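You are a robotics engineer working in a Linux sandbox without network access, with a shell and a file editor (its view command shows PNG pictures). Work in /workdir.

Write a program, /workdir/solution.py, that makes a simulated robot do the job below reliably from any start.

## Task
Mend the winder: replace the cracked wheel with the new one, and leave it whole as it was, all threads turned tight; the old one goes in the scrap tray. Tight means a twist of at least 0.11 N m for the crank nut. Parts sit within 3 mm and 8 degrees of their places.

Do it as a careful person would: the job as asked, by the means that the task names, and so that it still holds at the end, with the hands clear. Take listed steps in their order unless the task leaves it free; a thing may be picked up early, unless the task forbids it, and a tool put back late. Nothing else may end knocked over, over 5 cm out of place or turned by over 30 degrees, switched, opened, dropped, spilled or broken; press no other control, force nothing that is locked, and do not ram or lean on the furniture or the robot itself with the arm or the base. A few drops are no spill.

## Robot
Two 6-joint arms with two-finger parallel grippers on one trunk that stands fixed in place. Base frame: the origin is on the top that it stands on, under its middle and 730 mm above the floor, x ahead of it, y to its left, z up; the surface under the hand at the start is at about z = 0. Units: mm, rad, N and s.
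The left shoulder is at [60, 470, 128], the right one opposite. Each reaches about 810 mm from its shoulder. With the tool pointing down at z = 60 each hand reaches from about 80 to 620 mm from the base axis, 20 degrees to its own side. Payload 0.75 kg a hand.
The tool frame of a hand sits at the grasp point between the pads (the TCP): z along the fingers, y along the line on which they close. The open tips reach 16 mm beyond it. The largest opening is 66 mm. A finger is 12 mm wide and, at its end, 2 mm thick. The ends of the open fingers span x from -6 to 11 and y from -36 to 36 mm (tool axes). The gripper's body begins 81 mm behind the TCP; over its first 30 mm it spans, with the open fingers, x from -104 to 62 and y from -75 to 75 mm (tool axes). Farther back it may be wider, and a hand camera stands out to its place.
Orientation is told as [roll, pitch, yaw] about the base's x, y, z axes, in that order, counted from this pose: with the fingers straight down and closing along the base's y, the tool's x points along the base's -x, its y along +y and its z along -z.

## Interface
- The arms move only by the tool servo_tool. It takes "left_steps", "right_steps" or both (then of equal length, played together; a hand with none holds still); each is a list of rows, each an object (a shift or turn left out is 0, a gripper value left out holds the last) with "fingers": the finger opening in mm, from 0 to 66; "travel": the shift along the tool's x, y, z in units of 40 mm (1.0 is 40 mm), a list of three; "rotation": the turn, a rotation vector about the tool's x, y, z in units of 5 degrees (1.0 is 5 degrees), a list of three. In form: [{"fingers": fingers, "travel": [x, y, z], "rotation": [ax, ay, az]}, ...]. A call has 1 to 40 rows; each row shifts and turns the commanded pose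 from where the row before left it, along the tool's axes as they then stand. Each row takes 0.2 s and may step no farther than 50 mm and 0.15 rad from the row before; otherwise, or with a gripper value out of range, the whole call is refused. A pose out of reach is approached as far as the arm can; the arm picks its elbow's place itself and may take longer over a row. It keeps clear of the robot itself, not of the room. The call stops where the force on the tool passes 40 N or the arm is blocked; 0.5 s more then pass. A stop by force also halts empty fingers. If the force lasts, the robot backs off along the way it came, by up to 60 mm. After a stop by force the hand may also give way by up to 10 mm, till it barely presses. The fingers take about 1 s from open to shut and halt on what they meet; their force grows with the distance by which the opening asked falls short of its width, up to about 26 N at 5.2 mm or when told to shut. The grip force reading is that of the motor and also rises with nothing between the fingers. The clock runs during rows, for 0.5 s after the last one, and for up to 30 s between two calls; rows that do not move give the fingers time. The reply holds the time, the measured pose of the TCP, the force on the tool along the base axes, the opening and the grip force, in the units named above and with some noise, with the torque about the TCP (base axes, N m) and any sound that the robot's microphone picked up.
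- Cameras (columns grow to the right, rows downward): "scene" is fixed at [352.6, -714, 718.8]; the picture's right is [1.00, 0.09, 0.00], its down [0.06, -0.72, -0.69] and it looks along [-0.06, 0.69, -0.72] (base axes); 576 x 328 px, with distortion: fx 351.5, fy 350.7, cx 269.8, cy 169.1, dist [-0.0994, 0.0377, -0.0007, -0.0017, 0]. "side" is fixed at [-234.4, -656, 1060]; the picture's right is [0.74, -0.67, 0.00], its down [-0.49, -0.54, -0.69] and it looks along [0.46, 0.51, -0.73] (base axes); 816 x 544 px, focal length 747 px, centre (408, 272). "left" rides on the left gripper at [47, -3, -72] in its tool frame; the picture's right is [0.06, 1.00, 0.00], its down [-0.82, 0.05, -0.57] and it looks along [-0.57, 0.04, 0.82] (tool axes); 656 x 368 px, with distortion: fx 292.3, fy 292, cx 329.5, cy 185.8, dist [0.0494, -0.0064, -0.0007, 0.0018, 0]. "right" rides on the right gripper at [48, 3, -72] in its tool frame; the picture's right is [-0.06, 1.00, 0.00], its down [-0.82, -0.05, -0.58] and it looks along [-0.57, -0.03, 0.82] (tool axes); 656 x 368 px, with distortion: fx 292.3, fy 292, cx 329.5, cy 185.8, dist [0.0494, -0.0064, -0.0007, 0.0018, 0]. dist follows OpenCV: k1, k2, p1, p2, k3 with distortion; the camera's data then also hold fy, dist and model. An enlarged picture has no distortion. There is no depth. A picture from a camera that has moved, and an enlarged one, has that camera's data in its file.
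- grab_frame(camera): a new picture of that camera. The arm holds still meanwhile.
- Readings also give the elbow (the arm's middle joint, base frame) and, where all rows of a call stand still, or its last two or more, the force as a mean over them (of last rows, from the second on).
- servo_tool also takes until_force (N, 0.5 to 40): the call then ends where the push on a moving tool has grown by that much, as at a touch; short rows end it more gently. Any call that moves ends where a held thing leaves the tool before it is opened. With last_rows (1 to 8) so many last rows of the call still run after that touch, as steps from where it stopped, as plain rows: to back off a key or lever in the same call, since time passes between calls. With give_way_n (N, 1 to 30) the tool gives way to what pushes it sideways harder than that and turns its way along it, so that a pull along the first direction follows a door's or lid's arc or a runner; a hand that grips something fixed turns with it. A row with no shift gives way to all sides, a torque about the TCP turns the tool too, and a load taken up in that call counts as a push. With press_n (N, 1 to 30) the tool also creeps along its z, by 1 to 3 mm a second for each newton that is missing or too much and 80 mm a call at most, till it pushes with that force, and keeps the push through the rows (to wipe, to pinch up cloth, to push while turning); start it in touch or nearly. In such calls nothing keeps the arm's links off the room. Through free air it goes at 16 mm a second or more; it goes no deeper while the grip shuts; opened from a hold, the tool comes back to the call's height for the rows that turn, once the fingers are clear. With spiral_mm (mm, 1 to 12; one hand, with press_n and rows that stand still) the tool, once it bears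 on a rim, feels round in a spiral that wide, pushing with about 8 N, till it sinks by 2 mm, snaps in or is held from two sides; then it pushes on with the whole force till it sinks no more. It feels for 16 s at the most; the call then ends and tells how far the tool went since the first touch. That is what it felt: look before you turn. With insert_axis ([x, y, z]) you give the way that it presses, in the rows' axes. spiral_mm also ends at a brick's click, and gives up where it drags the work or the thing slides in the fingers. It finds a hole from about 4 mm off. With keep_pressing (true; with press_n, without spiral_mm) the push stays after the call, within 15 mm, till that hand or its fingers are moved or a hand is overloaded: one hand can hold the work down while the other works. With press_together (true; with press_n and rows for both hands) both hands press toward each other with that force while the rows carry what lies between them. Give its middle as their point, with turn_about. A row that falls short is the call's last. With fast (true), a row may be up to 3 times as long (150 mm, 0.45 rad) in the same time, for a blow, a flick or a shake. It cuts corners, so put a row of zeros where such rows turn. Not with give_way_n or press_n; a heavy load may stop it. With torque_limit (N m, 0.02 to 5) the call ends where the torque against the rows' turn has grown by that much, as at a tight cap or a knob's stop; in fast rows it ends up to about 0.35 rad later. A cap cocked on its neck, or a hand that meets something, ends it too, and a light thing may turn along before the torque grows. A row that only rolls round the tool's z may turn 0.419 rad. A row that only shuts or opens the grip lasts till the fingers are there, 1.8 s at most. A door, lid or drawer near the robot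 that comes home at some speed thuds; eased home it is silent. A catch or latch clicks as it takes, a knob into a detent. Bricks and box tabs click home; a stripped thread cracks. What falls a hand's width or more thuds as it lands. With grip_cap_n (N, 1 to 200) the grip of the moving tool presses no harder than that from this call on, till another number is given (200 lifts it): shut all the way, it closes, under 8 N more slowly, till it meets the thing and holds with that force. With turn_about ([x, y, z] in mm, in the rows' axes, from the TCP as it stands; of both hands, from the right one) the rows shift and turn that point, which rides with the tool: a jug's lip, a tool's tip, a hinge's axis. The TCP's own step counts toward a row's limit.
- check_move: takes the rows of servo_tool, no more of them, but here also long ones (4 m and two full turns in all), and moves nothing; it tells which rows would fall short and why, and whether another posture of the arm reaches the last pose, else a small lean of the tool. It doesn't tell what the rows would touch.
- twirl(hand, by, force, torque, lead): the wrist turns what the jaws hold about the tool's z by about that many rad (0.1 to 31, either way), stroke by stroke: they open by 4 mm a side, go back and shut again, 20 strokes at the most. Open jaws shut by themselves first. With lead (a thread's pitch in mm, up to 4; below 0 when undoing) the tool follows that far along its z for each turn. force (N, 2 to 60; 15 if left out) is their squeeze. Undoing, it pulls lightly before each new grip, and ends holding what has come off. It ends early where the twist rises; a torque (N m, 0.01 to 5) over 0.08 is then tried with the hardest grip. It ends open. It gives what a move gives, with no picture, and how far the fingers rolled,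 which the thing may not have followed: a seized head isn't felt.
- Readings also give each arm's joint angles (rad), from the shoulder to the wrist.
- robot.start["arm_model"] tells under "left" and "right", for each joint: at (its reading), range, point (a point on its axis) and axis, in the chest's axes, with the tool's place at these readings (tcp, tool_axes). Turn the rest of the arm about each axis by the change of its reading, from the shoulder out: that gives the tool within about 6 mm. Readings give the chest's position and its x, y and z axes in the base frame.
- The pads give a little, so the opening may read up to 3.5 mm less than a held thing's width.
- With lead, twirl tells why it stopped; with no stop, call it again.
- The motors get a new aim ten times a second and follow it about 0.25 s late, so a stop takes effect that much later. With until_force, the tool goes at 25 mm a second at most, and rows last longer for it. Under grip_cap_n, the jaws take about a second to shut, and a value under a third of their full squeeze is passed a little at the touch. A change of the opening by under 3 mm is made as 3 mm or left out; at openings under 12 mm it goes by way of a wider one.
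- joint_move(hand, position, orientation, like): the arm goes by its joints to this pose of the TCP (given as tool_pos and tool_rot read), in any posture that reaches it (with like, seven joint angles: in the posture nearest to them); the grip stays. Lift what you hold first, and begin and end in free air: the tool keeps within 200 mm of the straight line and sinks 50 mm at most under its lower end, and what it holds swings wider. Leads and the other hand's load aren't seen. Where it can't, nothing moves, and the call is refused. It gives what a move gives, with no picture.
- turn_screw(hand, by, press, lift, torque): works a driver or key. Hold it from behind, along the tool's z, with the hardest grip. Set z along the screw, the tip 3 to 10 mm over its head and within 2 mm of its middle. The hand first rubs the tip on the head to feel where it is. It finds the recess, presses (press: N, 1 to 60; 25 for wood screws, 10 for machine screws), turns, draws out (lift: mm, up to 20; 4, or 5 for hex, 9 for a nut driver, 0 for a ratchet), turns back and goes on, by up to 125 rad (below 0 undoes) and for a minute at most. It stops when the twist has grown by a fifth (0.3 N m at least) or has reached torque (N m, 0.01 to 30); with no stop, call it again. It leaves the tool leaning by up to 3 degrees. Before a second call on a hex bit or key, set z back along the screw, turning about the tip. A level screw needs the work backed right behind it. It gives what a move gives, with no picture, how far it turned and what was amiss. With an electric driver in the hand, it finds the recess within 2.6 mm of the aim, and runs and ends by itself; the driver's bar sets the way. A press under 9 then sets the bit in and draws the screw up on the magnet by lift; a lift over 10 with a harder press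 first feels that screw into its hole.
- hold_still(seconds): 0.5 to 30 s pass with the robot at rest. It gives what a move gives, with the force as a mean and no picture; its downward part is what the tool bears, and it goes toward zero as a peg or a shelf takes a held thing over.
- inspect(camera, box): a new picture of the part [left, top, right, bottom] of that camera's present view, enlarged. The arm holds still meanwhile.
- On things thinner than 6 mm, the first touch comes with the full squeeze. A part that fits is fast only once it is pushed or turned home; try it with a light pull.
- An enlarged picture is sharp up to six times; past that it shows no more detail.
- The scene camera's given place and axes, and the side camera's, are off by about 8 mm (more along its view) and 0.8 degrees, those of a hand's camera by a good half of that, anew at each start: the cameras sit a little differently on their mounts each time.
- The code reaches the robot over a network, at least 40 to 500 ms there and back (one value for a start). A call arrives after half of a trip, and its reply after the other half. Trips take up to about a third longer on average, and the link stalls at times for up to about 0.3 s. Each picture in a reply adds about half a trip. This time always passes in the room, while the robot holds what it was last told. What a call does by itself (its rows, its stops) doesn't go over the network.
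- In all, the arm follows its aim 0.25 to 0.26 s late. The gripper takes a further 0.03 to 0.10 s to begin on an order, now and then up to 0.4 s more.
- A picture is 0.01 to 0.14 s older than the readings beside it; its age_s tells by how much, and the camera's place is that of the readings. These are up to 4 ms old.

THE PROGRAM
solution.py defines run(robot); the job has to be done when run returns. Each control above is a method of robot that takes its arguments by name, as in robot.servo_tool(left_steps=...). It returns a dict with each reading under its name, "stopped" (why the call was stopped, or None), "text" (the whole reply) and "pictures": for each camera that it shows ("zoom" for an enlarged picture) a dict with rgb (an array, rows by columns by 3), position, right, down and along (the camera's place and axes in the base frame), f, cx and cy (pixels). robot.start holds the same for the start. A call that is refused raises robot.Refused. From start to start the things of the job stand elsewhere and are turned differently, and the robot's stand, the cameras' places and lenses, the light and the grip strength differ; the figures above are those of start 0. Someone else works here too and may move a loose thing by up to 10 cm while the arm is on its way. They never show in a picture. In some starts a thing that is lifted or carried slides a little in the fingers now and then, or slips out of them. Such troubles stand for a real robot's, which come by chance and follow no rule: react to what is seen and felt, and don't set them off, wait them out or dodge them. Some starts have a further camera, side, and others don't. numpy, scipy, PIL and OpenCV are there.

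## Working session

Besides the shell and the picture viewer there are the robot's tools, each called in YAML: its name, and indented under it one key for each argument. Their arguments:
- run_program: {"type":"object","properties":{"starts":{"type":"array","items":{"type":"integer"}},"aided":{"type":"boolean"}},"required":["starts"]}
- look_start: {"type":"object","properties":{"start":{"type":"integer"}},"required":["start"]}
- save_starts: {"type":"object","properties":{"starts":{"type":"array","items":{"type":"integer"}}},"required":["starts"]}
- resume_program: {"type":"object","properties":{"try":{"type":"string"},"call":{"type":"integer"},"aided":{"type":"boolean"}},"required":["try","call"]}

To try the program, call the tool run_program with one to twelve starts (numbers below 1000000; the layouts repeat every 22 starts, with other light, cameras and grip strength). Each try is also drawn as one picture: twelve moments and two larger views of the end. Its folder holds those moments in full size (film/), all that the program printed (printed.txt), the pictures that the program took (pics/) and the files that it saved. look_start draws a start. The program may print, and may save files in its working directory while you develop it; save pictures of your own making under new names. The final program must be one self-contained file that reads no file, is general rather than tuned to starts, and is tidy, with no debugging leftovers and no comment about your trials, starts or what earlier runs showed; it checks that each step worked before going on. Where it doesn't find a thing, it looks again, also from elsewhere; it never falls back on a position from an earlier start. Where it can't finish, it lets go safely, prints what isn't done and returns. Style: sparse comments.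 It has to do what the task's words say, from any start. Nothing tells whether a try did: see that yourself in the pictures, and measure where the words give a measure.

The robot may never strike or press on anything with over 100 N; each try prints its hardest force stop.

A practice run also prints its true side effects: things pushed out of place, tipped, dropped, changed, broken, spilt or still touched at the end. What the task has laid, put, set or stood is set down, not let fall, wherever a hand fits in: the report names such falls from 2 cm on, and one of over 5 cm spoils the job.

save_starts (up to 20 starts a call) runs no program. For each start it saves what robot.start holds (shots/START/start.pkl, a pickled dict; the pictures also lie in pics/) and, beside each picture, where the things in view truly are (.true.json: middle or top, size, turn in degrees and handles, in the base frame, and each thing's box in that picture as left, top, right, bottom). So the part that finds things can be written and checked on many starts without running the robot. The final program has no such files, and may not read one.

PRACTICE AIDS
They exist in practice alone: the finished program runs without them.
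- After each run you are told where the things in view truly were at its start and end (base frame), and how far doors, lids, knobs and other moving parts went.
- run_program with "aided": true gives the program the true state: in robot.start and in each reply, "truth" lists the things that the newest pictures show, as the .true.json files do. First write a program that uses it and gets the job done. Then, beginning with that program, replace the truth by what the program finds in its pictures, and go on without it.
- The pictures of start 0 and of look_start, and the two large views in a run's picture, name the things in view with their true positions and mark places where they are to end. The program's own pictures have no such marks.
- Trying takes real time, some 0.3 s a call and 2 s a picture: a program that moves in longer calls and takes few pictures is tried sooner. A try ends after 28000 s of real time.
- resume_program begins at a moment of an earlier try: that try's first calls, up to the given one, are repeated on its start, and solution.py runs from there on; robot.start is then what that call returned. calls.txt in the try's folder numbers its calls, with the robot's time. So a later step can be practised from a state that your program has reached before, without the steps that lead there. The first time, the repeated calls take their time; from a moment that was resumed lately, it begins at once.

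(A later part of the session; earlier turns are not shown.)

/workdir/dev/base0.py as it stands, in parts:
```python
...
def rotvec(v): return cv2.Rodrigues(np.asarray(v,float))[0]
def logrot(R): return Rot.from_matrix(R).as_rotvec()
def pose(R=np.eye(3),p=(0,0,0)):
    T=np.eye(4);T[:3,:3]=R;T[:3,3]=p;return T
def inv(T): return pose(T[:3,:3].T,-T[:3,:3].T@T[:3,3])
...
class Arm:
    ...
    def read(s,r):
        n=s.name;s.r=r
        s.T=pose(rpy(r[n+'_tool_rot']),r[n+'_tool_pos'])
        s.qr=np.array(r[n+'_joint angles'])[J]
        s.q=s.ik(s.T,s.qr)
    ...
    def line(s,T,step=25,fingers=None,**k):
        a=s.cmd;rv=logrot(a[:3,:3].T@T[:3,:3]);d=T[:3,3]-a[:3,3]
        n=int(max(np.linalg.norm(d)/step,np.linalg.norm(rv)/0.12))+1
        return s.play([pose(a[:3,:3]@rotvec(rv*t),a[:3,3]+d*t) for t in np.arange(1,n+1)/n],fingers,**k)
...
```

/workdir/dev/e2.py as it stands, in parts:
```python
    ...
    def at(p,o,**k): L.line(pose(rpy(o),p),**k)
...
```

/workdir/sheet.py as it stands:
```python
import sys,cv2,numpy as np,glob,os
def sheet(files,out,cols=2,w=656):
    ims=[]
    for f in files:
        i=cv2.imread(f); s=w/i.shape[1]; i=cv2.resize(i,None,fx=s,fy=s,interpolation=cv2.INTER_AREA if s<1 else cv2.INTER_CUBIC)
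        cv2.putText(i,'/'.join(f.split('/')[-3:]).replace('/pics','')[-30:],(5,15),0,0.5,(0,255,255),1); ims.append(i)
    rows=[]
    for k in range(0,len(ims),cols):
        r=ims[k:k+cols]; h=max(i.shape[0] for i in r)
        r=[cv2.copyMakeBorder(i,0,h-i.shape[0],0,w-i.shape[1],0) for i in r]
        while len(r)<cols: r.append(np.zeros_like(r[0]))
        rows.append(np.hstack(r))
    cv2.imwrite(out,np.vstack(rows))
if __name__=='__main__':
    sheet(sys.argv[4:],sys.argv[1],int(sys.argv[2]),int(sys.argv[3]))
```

View /workdir/pics/a.png

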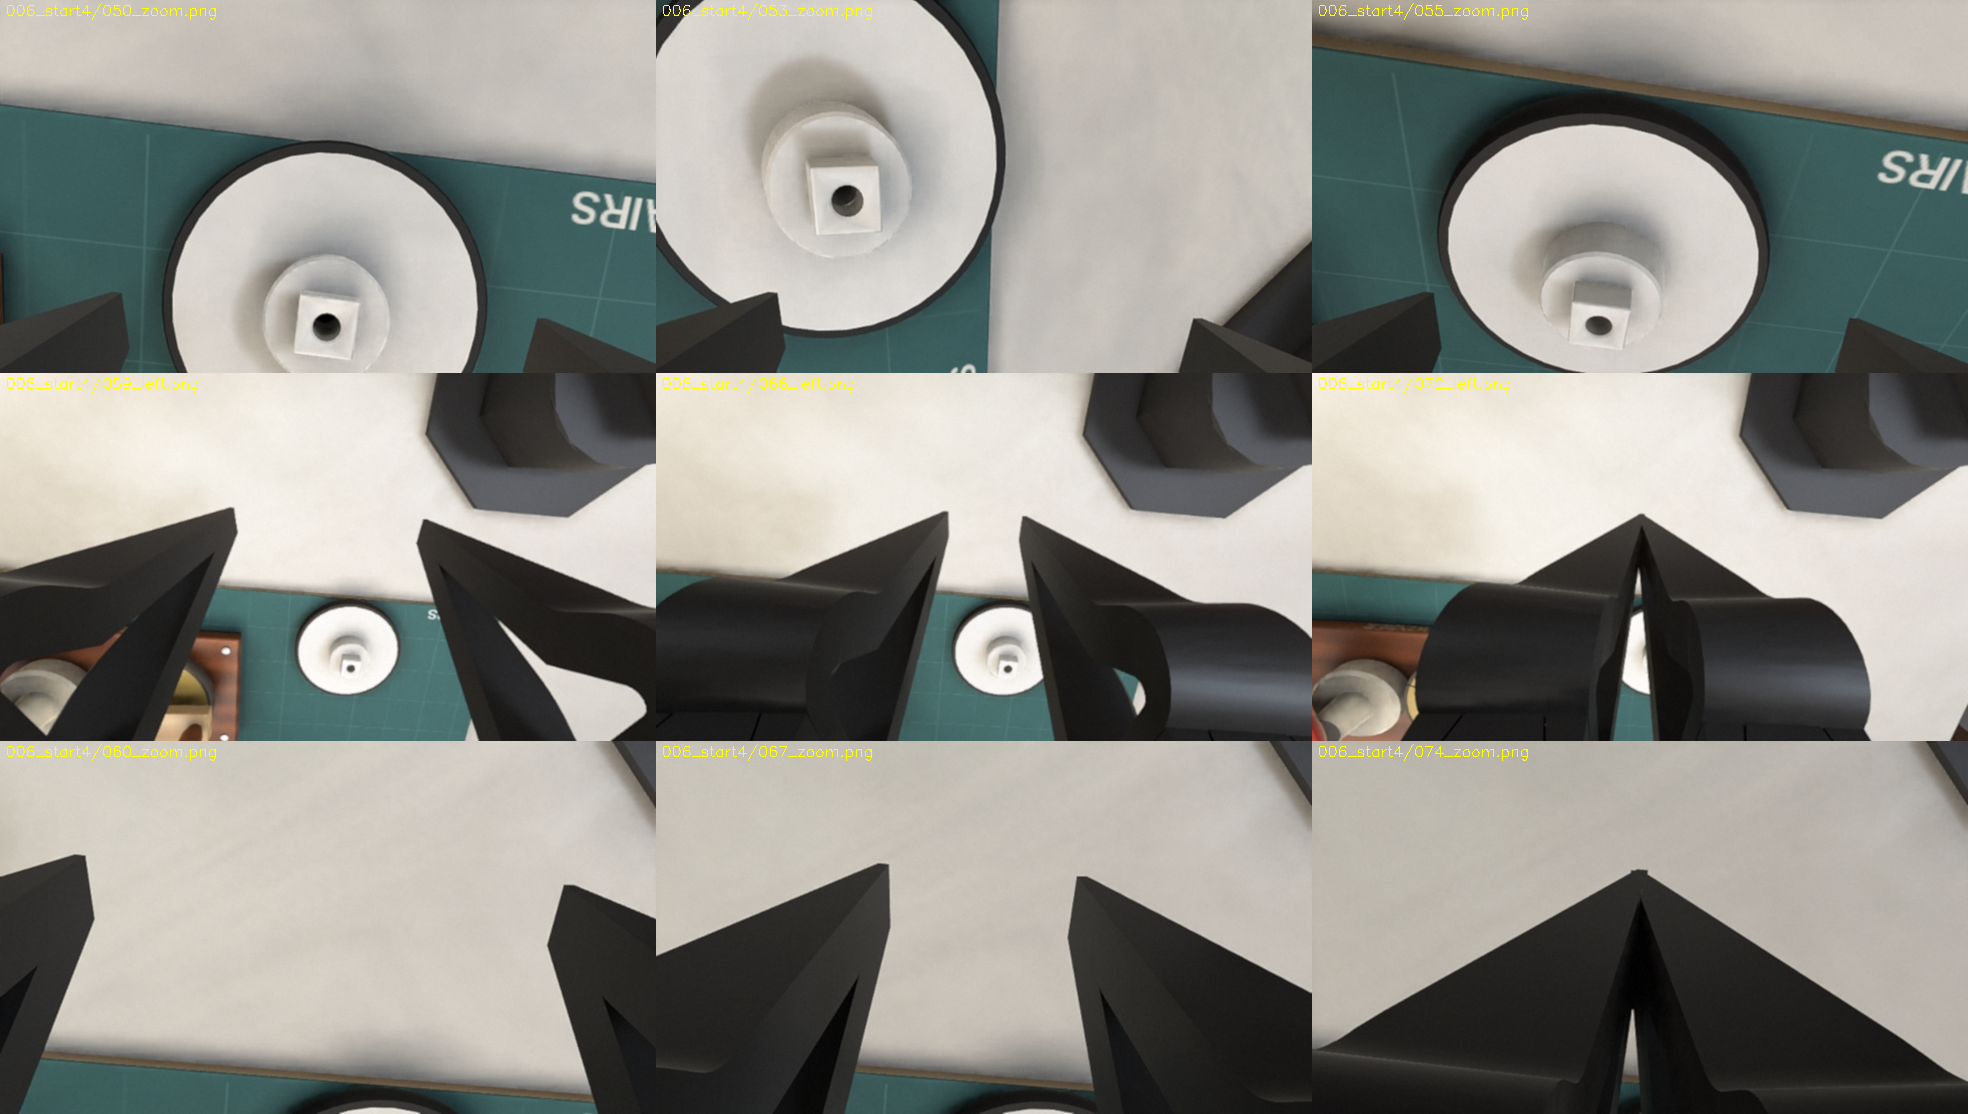

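```bash
cd /workdir; cat > dev/chroma.py <<'E'
import cv2,numpy as np
tiles=[]
for s in range(24):
    H=np.zeros((240,300));C=np.zeros((240,300,3))
    for cam in ('left','right'):
        im=cv2.imread(f'shots/{s}/pics/000_{cam}.png')[:170]
        im=cv2.GaussianBlur(im,(0,0),1.2).astype(float)
        l=np.log(im+8);ok=im.max(2)>50
        a=(l[...,2]-l[...,1])[ok];b=(l[...,0]-l[...,1])[ok]
        x=np.clip(((a+1.2)*100).astype(int),0,299);y=np.clip(((0.8-b)*100).astype(int),0,239)
        np.add.at(H,(y,x),1);np.add.at(C,(y,x),im[ok])
    t=C/np.maximum(H,1)[...,None]
    al=np.clip(np.log(H+1)/4,0,1)[...,None]
    t=(t*al).astype(np.uint8)
    for v in np.arange(-1,1.6,.5): cv2.line(t,(int((v+1.2)*100),0),(int((v+1.2)*100),239),(50,50,50) if abs(v)>.01 else (110,110,110))
    for v in np.arange(-1.5,.6,.5): cv2.line(t,(0,int((.8-v)*100)),(299,int((.8-v)*100)),(50,50,50) if abs(v)>.01 else (110,110,110))
    cv2.putText(t,str(s),(3,15),0,.5,(255,255,255))
    tiles.append(t)
cv2.imwrite('pics/a.png',np.vstack([np.hstack(tiles[i:i+6]) for i in range(0,24,6)]))
E
python3 dev/chroma.py; python3 sheet.py pics/b.png 4 460 $(for s in 12 13 14 15 16 17 18 19 20 21 22 23 24 25 26 27 28 29 30 31 32 33 34 35; do echo shots/$s/pics/000_left.png; done)
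```

```text
(no output)
```

View /workdir/pics/a.png

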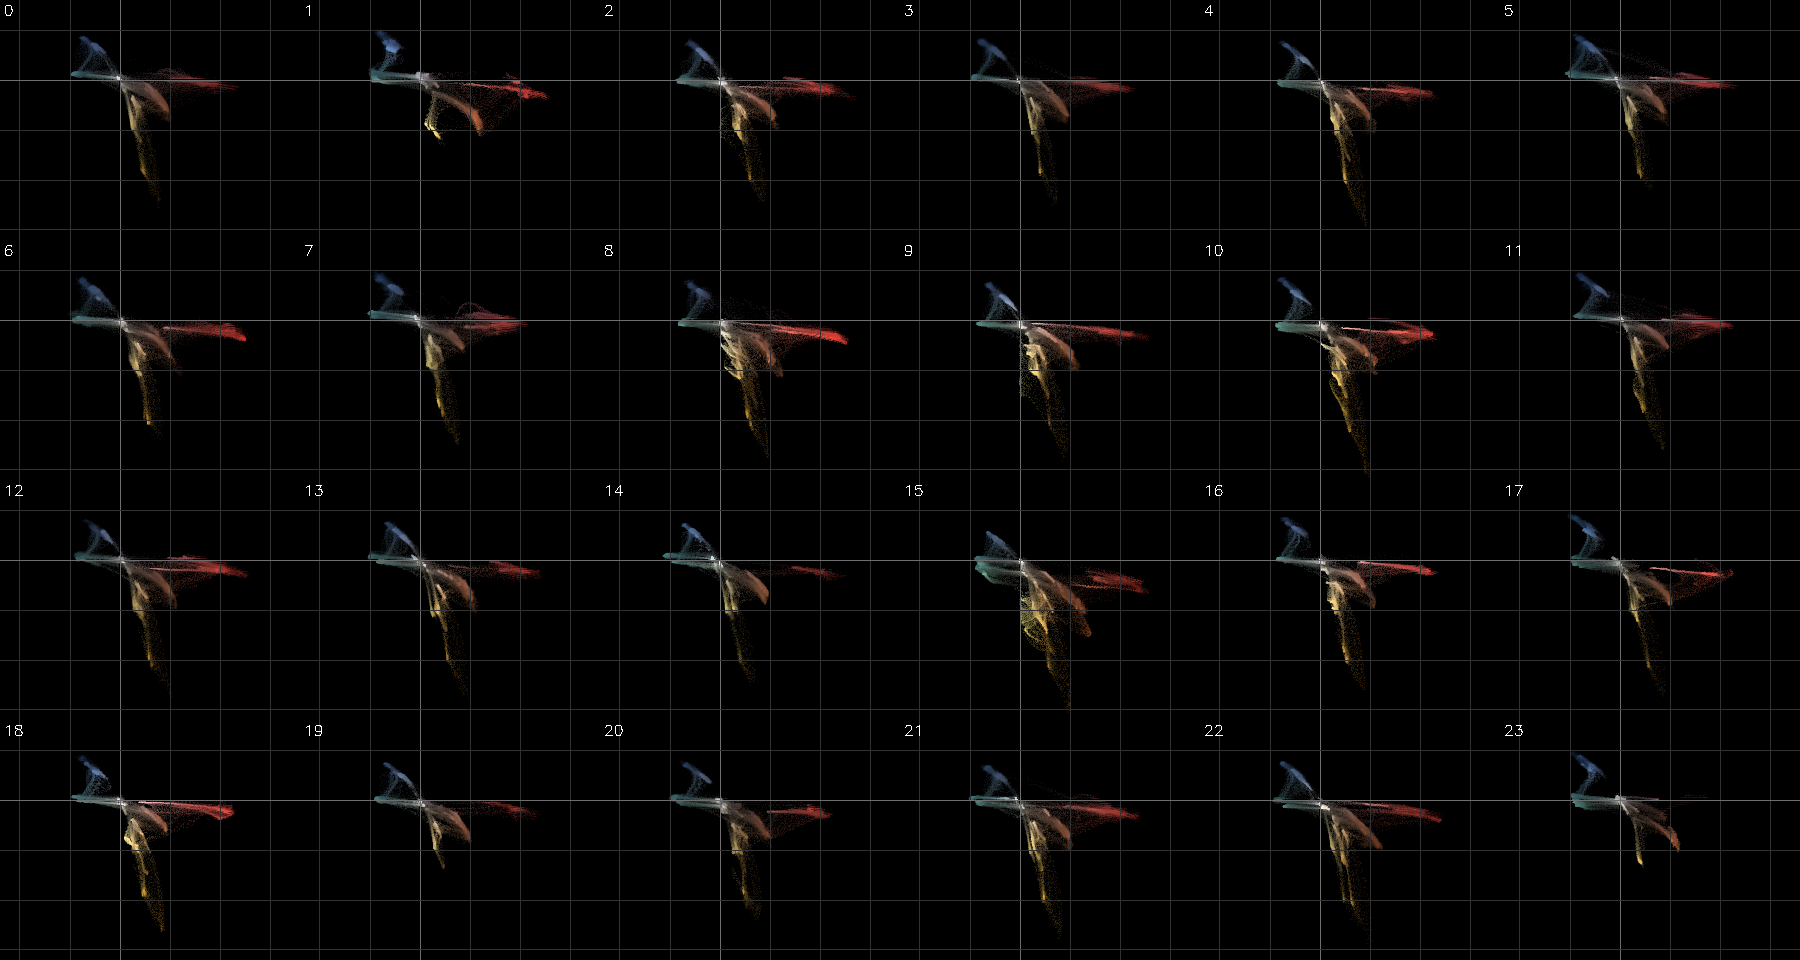

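View /workdir/pics/b.png

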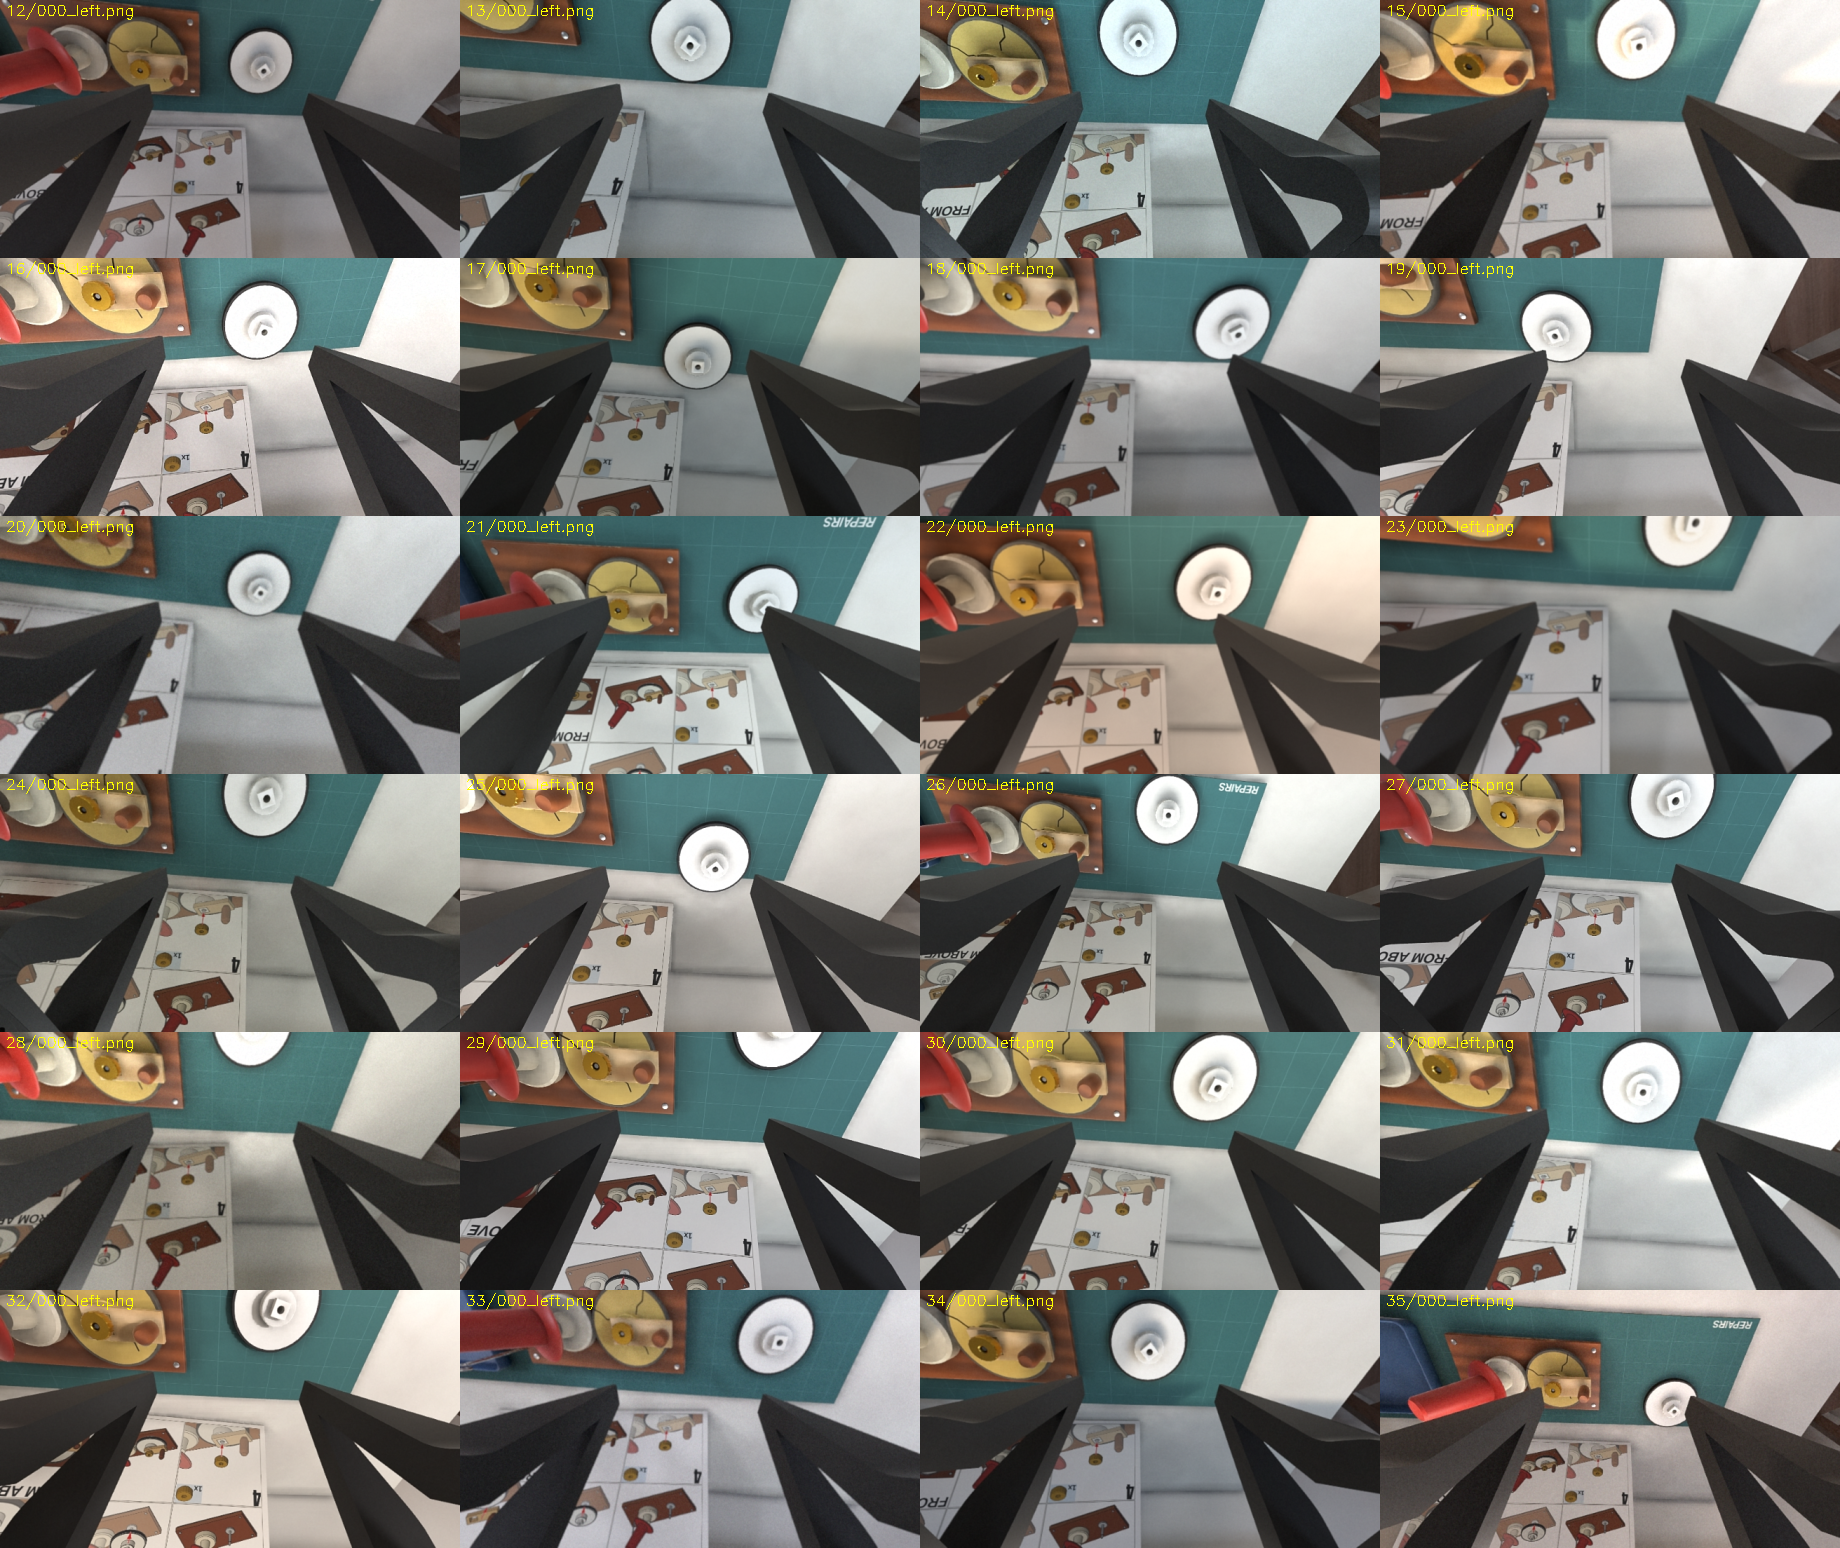

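```bash
cd /workdir; cat > dev/v0.py <<'E'
import numpy as np, cv2, pickle
from scipy.spatial.transform import Rotation as Rot
from base0 import *
def tf(T,P): return np.asarray(P)@T[:3,:3].T+T[:3,3]
def twist(d): return pose(rotvec(d[3:]),d[:3])
class View:
    def __init__(s,pic):
        s.raw=pic['rgb']
        s.rgb=cv2.GaussianBlur(pic['rgb'].astype(np.float32),(0,0),0.7)
        s.h,s.w=s.rgb.shape[:2]
        s.read=pose(Rot.from_matrix(np.array([pic['right'],pic['down'],pic['along']]).T).as_matrix(),pic['position'])
        s.f=np.array([pic['f'],pic.get('fy',pic['f'])]);s.c=np.array([pic['cx'],pic['cy']])-0.5
        s.k=np.array(pic.get('dist',np.zeros(5)),float)
    def project(s,P):
        z=np.maximum(P[...,2:],1e-3);n=P[...,:2]/z
        if s.k.any():
            x,y=n[...,0],n[...,1];r=np.minimum(x*x+y*y,3)
            g=1+s.k[0]*r+s.k[1]*r*r
            n=np.stack([x*g+2*s.k[2]*x*y+s.k[3]*(r+2*x*x),y*g+s.k[2]*(r+2*y*y)+2*s.k[3]*x*y],-1)
        return n*s.f+s.c
    def rays(s,uv):
        uv=np.asarray(uv,float);n=(uv-s.c)/s.f;d=np.concatenate([n,np.ones_like(n[...,:1])],-1)
        for i in range(6 if s.k.any() else 0): d[...,:2]+=(uv-s.project(d))/s.f
        return d
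    def sample(s,uv,img=None):
        m=uv.astype(np.float32)
        return cv2.remap(s.rgb if img is None else img,m[...,0],m[...,1],cv2.INTER_LINEAR,borderMode=cv2.BORDER_REPLICATE)
def circ(x,y,z,r,n=72):
    a=np.arange(n+1)*2*np.pi/n
    return np.c_[x+r*np.cos(a),y+r*np.sin(a),np.full(n+1,z)]
def rect(x0,x1,y0,y1,z,n=12):
    c=np.array([[x0,y0,z],[x1,y0,z],[x1,y1,z],[x0,y1,z],[x0,y0,z]],float)
    return np.vstack([np.linspace(c[i],c[i+1],n) for i in range(4)])
def draw(v,Tcw,curves,sc=2,col=(255,0,255)):
    im=cv2.resize(v.raw[...,::-1],None,fx=sc,fy=sc,interpolation=cv2.INTER_CUBIC)
    for c in curves:
        P=tf(Tcw,c)
        if (P[:,2]<5).any(): continue
        uv=np.clip((v.project(P)+0.5)*sc-0.5,-1e4,1e4)
        cv2.polylines(im,[(uv*16).round().astype(np.int32)],False,col,1,cv2.LINE_AA,4)
    return im
E
cat > dev/t1.py <<'E'
from v0 import *
S=pickle.load(open('../runs/006_start4/shots.pkl','rb'))
W=pose(p=[372,140,0])
curves=[rect(-65,65,-175,75,28),rect(-65,65,-175,75,10),circ(0,0,42,51),circ(0,0,42,55),circ(0,0,83,13),circ(0,-85,50,30),rect(-16,16,-16,61,68),circ(0,50,110,7)]+[circ(x,y,28,3.5) for x in(-55,55) for y in (-165,65)]
ims=[]
for s in S:
    if s['tag'] in('yaw0','yaw-1.5','yaw-3.1','side','side2','zlow0'):
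        v=View(s['pic']);ims.append(draw(v,inv(v.read)@W,curves,1)[:368])
cv2.imwrite('../pics/a.png',np.vstack([np.hstack(ims[i:i+2]) for i in (0,2,4)]))
E
cd dev; python3 t1.py
```

```text
(no output)
```

View /workdir/pics/a.png

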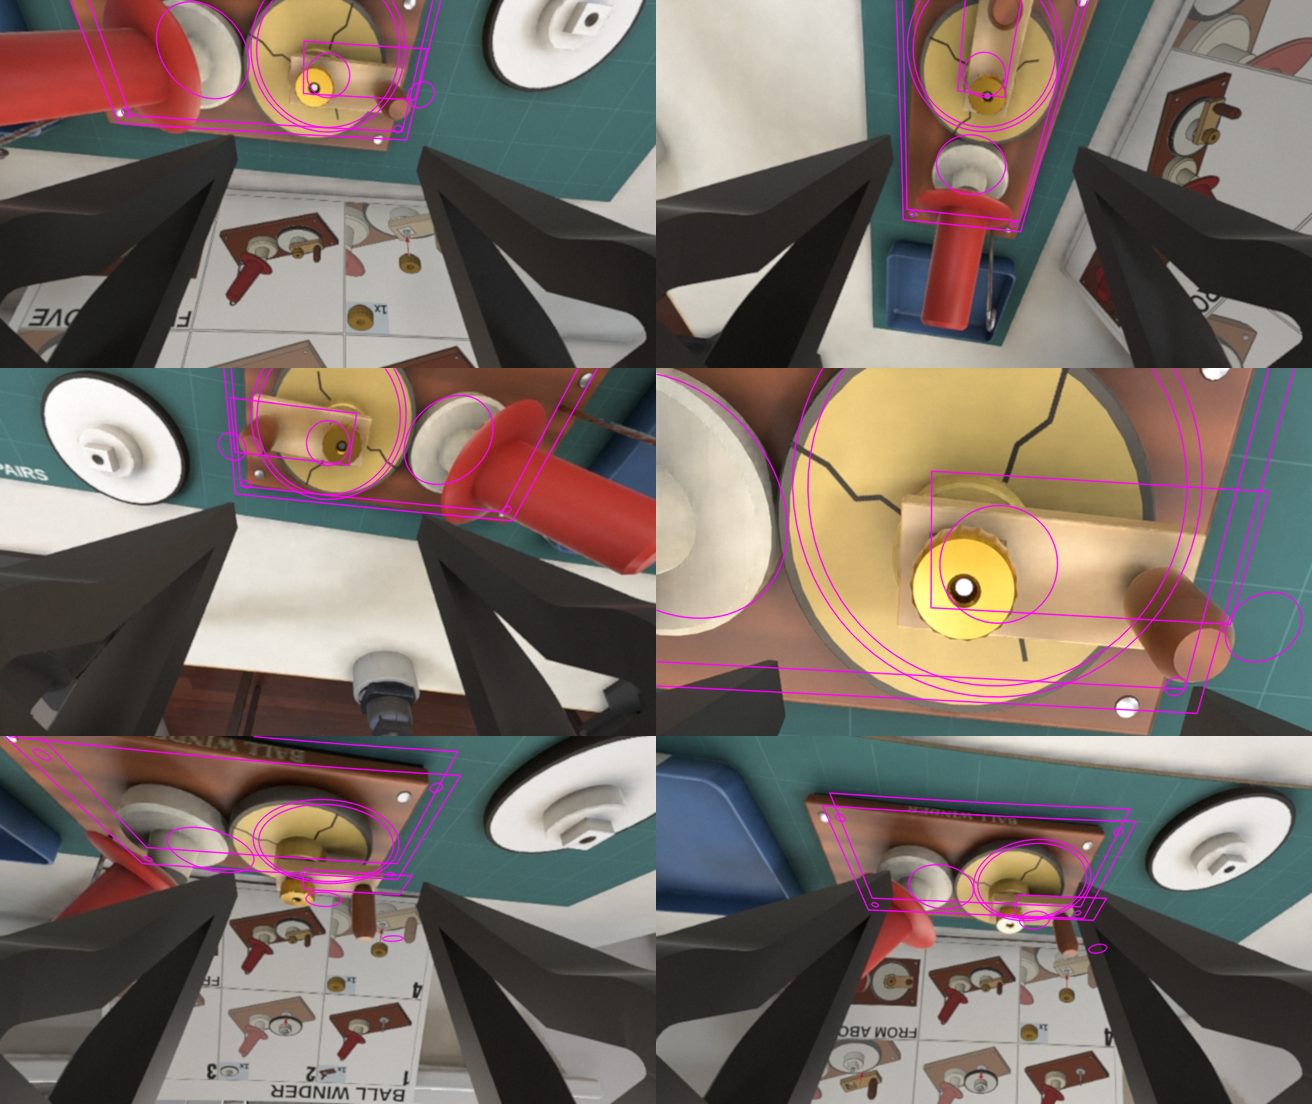

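```bash
cd /workdir/dev; cat > v1.py <<'E'
from v0 import *
# log(R/G), log(B/G), log brightness
TONE=dict(board=(-.4,0,-.8),table=(0,0,0),plate=(.4,-.3,-.7),red=(.9,-.08,-.8),yellow=(.14,-.48,-.2),wood=(.18,-.33,-.15),
  brass=(.25,-.95,-.4),dark=(0,0,-1.3),white=(0,0,.1),drum=(.04,-.08,-.2),tray=(-.35,.35,-.8))
KIND={k:i for i,k in enumerate(TONE)};TONES=np.array(list(TONE.values()))
def tone(rgb):
    l=np.log(rgb+8);return np.stack([l[...,0]-l[...,1],l[...,2]-l[...,1],l.mean(-1)],-1)
def ring(r,x=0,y=0,n=None):
    n=n or int(np.clip(3*r,16,90));a=(np.arange(n)+.5)*2*np.pi/n;o=np.c_[np.cos(a),np.sin(a)]
    return o*r+[x,y],o
def frame(x0,x1,y0,y1,step=4,gap=3,ns=None):
    P=[];O=[]
    c=np.array([[x0,y0],[x1,y0],[x1,y1],[x0,y1],[x0,y0]],float)
    for i,(a,b) in enumerate(zip(c,c[1:])):
        L=np.linalg.norm(b-a);t=(b-a)/L;n=ns[i%2] if ns else max(int(L/step),3)
        P.append(a+np.outer(np.linspace(gap,L-gap,n),t));O.append(np.tile([t[1],-t[0]],(n,1)))
    return np.vstack(P),np.vstack(O)
class Body:
    def __init__(s): s.solids=[];s.E=[];s.rods=[];s.names=[]
    def solid(s,round_,lo,hi,kind,T=np.eye(4)): s.solids.append((round_,T@pose(p=(np.array(lo)+hi)/2),(np.array(hi)-lo)/2,KIND[kind]))
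    def cyl(s,r,z0,z1,kind,x=0,y=0,T=np.eye(4)): s.solid(True,[x-r,y-r,z0],[x+r,y+r,z1],kind,T)
    def edge(s,line,z,inside,outside=None,rule=0,w=1,T=np.eye(4),name=''):
        p,o=line;n=len(p);O=np.c_[o,np.zeros(n)]@T[:3,:3].T
        s.names.append(name)
        s.E.append(np.c_[tf(T,np.c_[p,np.full(n,z)]),O,np.cross(T[:3,2],O),np.tile([KIND[inside],KIND.get(outside,-1),rule,w,len(s.E)],(n,1))])
    def rod(s,r0,r1,z0,z1,kind,T=np.eye(4),w=1,n=10,name=''): s.rods.append((r0,r1,z0,z1,KIND[kind],T,w,n))
    def edges(s,eye):
        E=list(s.E)
        for i,(r0,r1,z0,z1,k,T,w,n) in enumerate(s.rods):
            e=tf(inv(T),eye);d=np.hypot(*e[:2]);re=r0+(r1-r0)*(e[2]-z0)/(z1-z0)
            if d<1.5*max(r0,abs(re)): e=np.array([1e3,0,0]);d=1e3;w=0
            for sg in(1,-1):
                a=np.arctan2(e[1],e[0])+sg*np.arccos(re/d);o=np.array([np.cos(a),np.sin(a),0])
                A=o*r0+[0,0,z0];B=o*r1+[0,0,z1]
                E.append(np.c_[tf(T,np.linspace(A,B,n)),np.tile(np.r_[T[:3,:3]@o,T[:3,:3]@(B-A)/np.linalg.norm(B-A),k,-1,0,w,100+i],(n,1))])
        return np.vstack(E)
def cast(scene,D):
    """scene: (body, camera-from-body); D rays. Gives depth, kind, body index."""
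    best=np.full(len(D),np.inf);kind=np.full(len(D),KIND['table']);who=np.full(len(D),-1)
    for i,(b,T) in enumerate(scene):
        for rnd,S,h,k in b.solids:
            M=inv(T@S);o=M[:3,3];d=D@M[:3,:3].T;d=np.where(np.abs(d)<1e-9,1e-9,d)
            a=(-h-o)/d;c=(h-o)/d;lo=np.minimum(a,c).max(1);hi=np.maximum(a,c).min(1)
            if rnd:
                A=(d[:,:2]**2).sum(1);B=d[:,:2]@o[:2];q=B*B-A*(o[:2]@o[:2]-h[0]**2);r=np.sqrt(np.maximum(q,0))
                lo=np.maximum(lo,(-B-r)/A);hi=np.where(q>0,np.minimum(hi,(r-B)/A),-1)
            hit=(lo<hi)&(lo>0)&(lo<best);best[hit]=lo[hit];kind[hit]=k;who[hit]=i
    return best,kind,who
def visible(v,body,T,others):
    E=body.edges(inv(T)[:3,3]);P=tf(T,E[:,:3]);O=E[:,3:6]@T[:3,:3].T;G=E[:,6:9]@T[:3,:3].T
    uv=v.project(P);t=v.project(P+.1*G)-uv;t/=np.linalg.norm(t,axis=1)[:,None]+1e-12
    n=np.c_[t[:,1],-t[:,0]];n*=np.sign(((v.project(P+.1*O)-uv)*n).sum(1))[:,None]
    facing=-(O*P).sum(1)/np.linalg.norm(P,axis=1)
    ok=(P[:,2]>20)&(uv>5).all(1)&(uv<[v.w-6,v.h-6]).all(1)&(E[:,11]*facing>=0)&(E[:,12]>0)
    idx=np.nonzero(ok)[0]
    E,P,uv,n=E[ok],P[ok],uv[ok],n[ok]
    if not len(E): return E,uv,n,E[:,:3],idx
    scene=[(body,T)]+others
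    ok=np.ones(len(E),bool)
    zi,ki,_=cast(scene,v.rays(uv-3*n));zo,ko,_=cast(scene,v.rays(uv+3*n))
    slack=3+12*P[:,2]/v.f[0]
    ok=(zi>P[:,2]-slack)&(zo>P[:,2]-slack)
    if getattr(v,'mask',None) is not None:
        ok&=v.sample(uv[None],v.mask)[0]>0
    ko=np.where(E[:,10]<0,ko,E[:,10]).astype(int)
    d=TONES[ko]-TONES[E[:,9].astype(int)];w=d*[1,1,.12];nn=(w*d).sum(1)
    ok&=nn>.015
    return E[ok],uv[ok],n[ok],(w/np.maximum(nn,1e-3)[:,None])[ok],idx[ok]
def seek(v,uv,n,w,reach):
    s=np.arange(-reach-3,reach+3.01,.5);t=np.c_[-n[:,1],n[:,0]]
    c=sum(v.sample(uv[:,None]+s[None,:,None]*n[:,None]+k*t[:,None]) for k in(-1.2,0,1.2))/3
    f=(tone(c)*w[:,None]).sum(-1)
    g=(f[:,9:-3]+f[:,10:-2]-f[:,2:-10]-f[:,3:-9])/2;sg=s[6:-6]
    peak=np.zeros_like(g,bool);peak[:,1:-1]=(g[:,1:-1]>=g[:,:-2])&(g[:,1:-1]>=g[:,2:])
    sc=np.where(peak,np.minimum(g,1)*(1-.5*(sg/reach)**2),0);j=sc.argmax(1);i=np.arange(len(uv))
    seg=c[i[:,None],j[:,None]+np.arange(13)];a=seg[:,:2].mean(1);d=seg[:,-2:].mean(1)-a
    p=np.clip(((seg-a[:,None])*d[:,None]).sum(-1)/((d*d).sum(-1)[:,None]+1e-6),0,1)
    off=sg[j]+np.clip((.5-p).sum(1)*.5,-1.5,1.5)
    return off,(sc[i,j]>0)&(g[i,j]>.25)
def fit(v,body,T0,cov,others=(),reach=(12,8,5,3,2.5),start=None,ride=()):
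    T=T0 if start is None else start;info=np.linalg.inv(cov)
    for r in reach:
        E,uv,n,w,idx=visible(v,body,T,list(others)+[(b,T@M) for b,M in ride])
        if len(E)<8: return None
        off,ok=seek(v,uv,n,w,r);goal=uv+off[:,None]*n;X=E[:,:3]
        for it in range(4):
            u=v.project(tf(T,X));res=((goal-u)*n).sum(1)
            Jm=np.stack([((v.project(tf(T@twist(e*h),X))-u)*n).sum(1)/h for e,h in zip(np.eye(6),[1e-2]*3+[1e-4]*3)],1)
            c=max(r/(2+it),.7);wt=ok*E[:,12]/(1+(res/c)**2)**2/max(c*1.5,1)**2
            D=inv(T0)@T;x=np.r_[D[:3,3],logrot(D[:3,:3])]
            H=Jm.T@(Jm*wt[:,None])+info
            T=T@twist(np.linalg.solve(H,Jm.T@(wt*res)-info@x))
    good=ok&(np.abs(res)<1.3)
    return dict(T=T,cov=np.linalg.inv(H),share=good.mean(),n=int(good.sum()),rms=np.sqrt((res[good]**2).mean()) if good.any() else 9,goal=goal,nrm=n,idx=idx,ok=ok,good=good,uv=u,E=E,res=res)
def likeness(v):
    if not hasattr(v,'like'):
        t=tone(cv2.GaussianBlur(v.rgb,(0,0),1.2));t[...,2]-=np.percentile(t[...,2],92)
        d=(t[:,:,None]-TONES.astype(np.float32))/np.array([.14,.16,.5],np.float32)
        p=1/(1+(d*d).sum(-1))**2;v.like=p/(p.sum(-1,keepdims=True)+.01)
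    return v.like
def coarse(v,scene,T,span=.16):
    """camera turn that best lays the scene's colours on the picture"""
    g=np.stack(np.meshgrid(np.arange(-80,v.w+80,11.),np.arange(-80,v.h+80,11.)),-1).reshape(-1,2)
    D=v.rays(g);z,k,who=cast([(b,T@M) for b,M in scene],D);D,k=D[who>=0],k[who>=0]
    L=likeness(v);wt=np.where(k==KIND['board'],.4,1)
    def score(a):
        u=v.project(D@rotvec(a).T).round().astype(int);ok=(u>=0).all(1)&(u<[v.w,v.h]).all(1)
        return ((L[u[ok,1],u[ok,0],k[ok]]-.3)*wt[ok]).sum()
    a=np.zeros(3)
    for st,m in((span/4,4),(span/12,2),(span/36,2)):
        r=np.arange(-m,m+1)*st
        a=max((a+[x,y,z] for x in r for y in r for z in r[m-2:m+3]),key=score)
    return pose(rotvec(a))@T
def show(v,f,sc=2):
    im=cv2.resize(v.raw[...,::-1],None,fx=sc,fy=sc,interpolation=cv2.INTER_CUBIC)
    if f:
      for u,g,ok,gd,n in zip(f['uv'],f['goal'],f['ok'],f['good'],f['nrm']):
        p=lambda x:tuple((((x+.5)*sc-.5)*16).round().astype(int).tolist())
        t=np.array([-n[1],n[0]])*1.5
        cv2.line(im,p(u-t),p(u+t),(0,255,0) if gd else (255,0,255) if ok else (255,100,0),1,cv2.LINE_AA,4)
        if ok and not gd: cv2.circle(im,p(g),16,(0,0,255),-1,cv2.LINE_AA,4)
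    return im
E
cat > m1.py <<'E'
from v1 import *
D0=dict(px=65,py0=-175,py1=75,pz1=27,pz0=11,sx=55,sy0=-165,sy1=65,sz=28.5,sr=3.5,dy=-85,dr=30,dz=50,wr=51,wz=42,tr=55,tz=41.5,tz0=30.5,
 nr=12.7,nz=82.5,nz0=69.5,hr=4.2,hz=83,cw=16,cy0=-16,cy1=61,cz=68,cz0=58,ct=-.05,hy=50,hrr=8,
 spy=-85,spz=60,spa=.5,spr=20,spr1=18,spl0=45,spl1=110,fr=38,fl=38)
def build(d):
    d=type('d',(),d);b=Body()
    b.solid(False,[-110,-440,0],[110,340,8],'board')
    b.solid(False,[-d.px,d.py0,d.pz0],[d.px,d.py1,d.pz1],'plate')
    o=frame(-d.px,d.px,d.py0,d.py1,gap=4,ns=(26,50))
    b.edge(o,d.pz1,'plate',rule=-1,name='ptop');b.edge(o,d.pz0,'plate',rule=1,w=.3,name='pbot')
    for x in(-d.sx,d.sx):
        for y in(d.sy0,d.sy1): b.edge(ring(d.sr,x,y,12),d.sz,'white','plate',name='screw')
    b.cyl(d.dr,28,d.dz,'drum',0,d.dy);b.edge(ring(d.dr,0,d.dy,60),d.dz,'drum',rule=-1,name='drum')
    b.cyl(d.tr,d.tz0,d.tz,'dark');b.cyl(d.wr,d.tz0,d.wz,'yellow');b.cyl(20,40,56,'yellow')
    b.edge(ring(d.wr,n=96),d.wz,'yellow','dark',name='disc');b.edge(ring(d.tr,n=96),d.tz,'dark',rule=-1,w=.3,name='tyre')
    b.cyl(d.nr,d.nz0,d.nz,'brass');b.edge(ring(d.nr,n=40),d.nz,'brass',rule=-1,name='nut');b.edge(ring(d.hr,n=16),d.hz,'dark','brass',name='hole')
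    C=pose(p=[0,0,62])@pose(rotvec([d.ct,0,0]))@pose(p=[0,0,-62])
    b.solid(False,[-d.cw,d.cy0,d.cz0],[d.cw,d.cy1,d.cz],'wood',C)
    o=frame(-d.cw,d.cw,d.cy0,d.cy1,gap=2,ns=(10,24))
    b.edge(o,d.cz,'wood',rule=-1,T=C,name='ctop');b.edge(o,d.cz0,'wood',rule=1,T=C,name='cbot')
    b.cyl(d.hrr,68,110,'plate',0,d.hy,C);b.rod(d.hrr,d.hrr,76,100,'plate',C@pose(p=[0,d.hy,0]),w=.5)
    S=pose(rotvec([d.spa,0,0]),[0,d.spy,d.spz])
    b.cyl(d.spr,d.fl,d.spl1,'red',T=S);b.cyl(d.fr,d.fl-3,d.fl+2,'red',T=S)
    if d.sp if hasattr(d,'sp') else 0:
        b.rod(d.spr,d.spr1,d.fl+12,d.spl1-5,'red',S,n=14);b.edge(ring(d.fr,n=60),d.fl,'red',T=S,name='flange')
    return b
E
cat > t2.py <<'E'
from m1 import *
import time
S=pickle.load(open('../runs/006_start4/shots.pkl','rb'))[:17]
W=pose(p=[372,140,0]);b=build(D0);ims=[];out=[]
for s in S:
    v=View(s['pic']);t=time.time()
    T=coarse(v,[(b,np.eye(4))],inv(v.read)@W);t1=time.time()-t
    f=fit(v,b,T,np.diag([15,15,15,.1,.1,.1])**2,reach=(16,12,8,5,3,3))
    C=W@inv(f['T']);print(s['tag'],f['n'],round(f['share'],2),round(f['rms'],2),(C[:3,3]-v.read[:3,3]).round(1),np.degrees(logrot(C[:3,:3]@v.read[:3,:3].T)).round(1),round(t1,2),round(time.time()-t,2))
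    out.append(f['T'])
    if s['tag'] in('yaw0','yaw-1.5','yaw-3.1','side','side2','zlow0'): ims.append(show(v,f,1.4)[:510])
pickle.dump(out,open('T0.pkl','wb'))
cv2.imwrite('../pics/a.png',np.vstack([np.hstack(ims[i:i+2]) for i in (0,2,4)]))
E
python3 t2.py
```

```text
high 207 0.64 0.52 [-7.6  9.   9.7] [-0.3  1.5  2.7] 0.31 0.37
yaw1.5 233 0.75 0.53 [ 6.3 -2.   8. ] [1.1 2.4 3.1] 0.21 0.26
yaw0.75 213 0.67 0.5 [-0.2 -0.3  9.5] [0.6 2.1 3.4] 0.23 0.28
yaw0 201 0.63 0.54 [-6.6  8.   9.3] [-0.3  1.5  2.8] 0.27 0.32
yaw-0.75 256 0.67 0.48 [-5.2 14.3  8.8] [-0.5  1.9  3. ] 0.24 0.31
yaw-1.5 304 0.79 0.51 [ 0.1 17.   7.7] [-0.4  2.3  3. ] 0.21 0.27
yaw-2.3 270 0.76 0.6 [ 9.2 15.1  7.2] [0.4 3.3 3.2] 0.23 0.28
yaw-3.1 215 0.7 0.61 [15.8 13.5  5.4] [0.  3.7 3.3] 0.26 0.31
low-90 296 0.77 0.49 [ 1.4 14.6  9.4] [0.1 2.7 3.2] 0.23 0.29
zlow-90 183 0.61 0.51 [ 0.9 11.7  9.2] [0.9 2.4 3. ] 0.33 0.37
low0 175 0.56 0.55 [-3.8  1.3 10.2] [1.1 2.  3.5] 0.28 0.34
zlow0 152 0.51 0.55 [-4.7  3.8 10.7] [0.4 1.8 3.3] 0.33 0.38
low90 208 0.73 0.55 [ 7.5 -1.8  7.9] [1.  2.5 3.3] 0.23 0.28
zlow90 168 0.58 0.57 [ 7.6 -2.8  8.2] [1.2 2.5 3.2] 0.32 0.36
side 155 0.48 0.57 [-0.6  7.   6.6] [-0.9  1.9  4.2] 0.26 0.32
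zside 112 0.45 0.47 [-1.9  3.7  3.5] [-0.   0.9  4.5] 0.3 0.35
side2 169 0.47 0.53 [-0.9  7.9  9.7] [-0.3  2.2  3.9] 0.25 0.31
```

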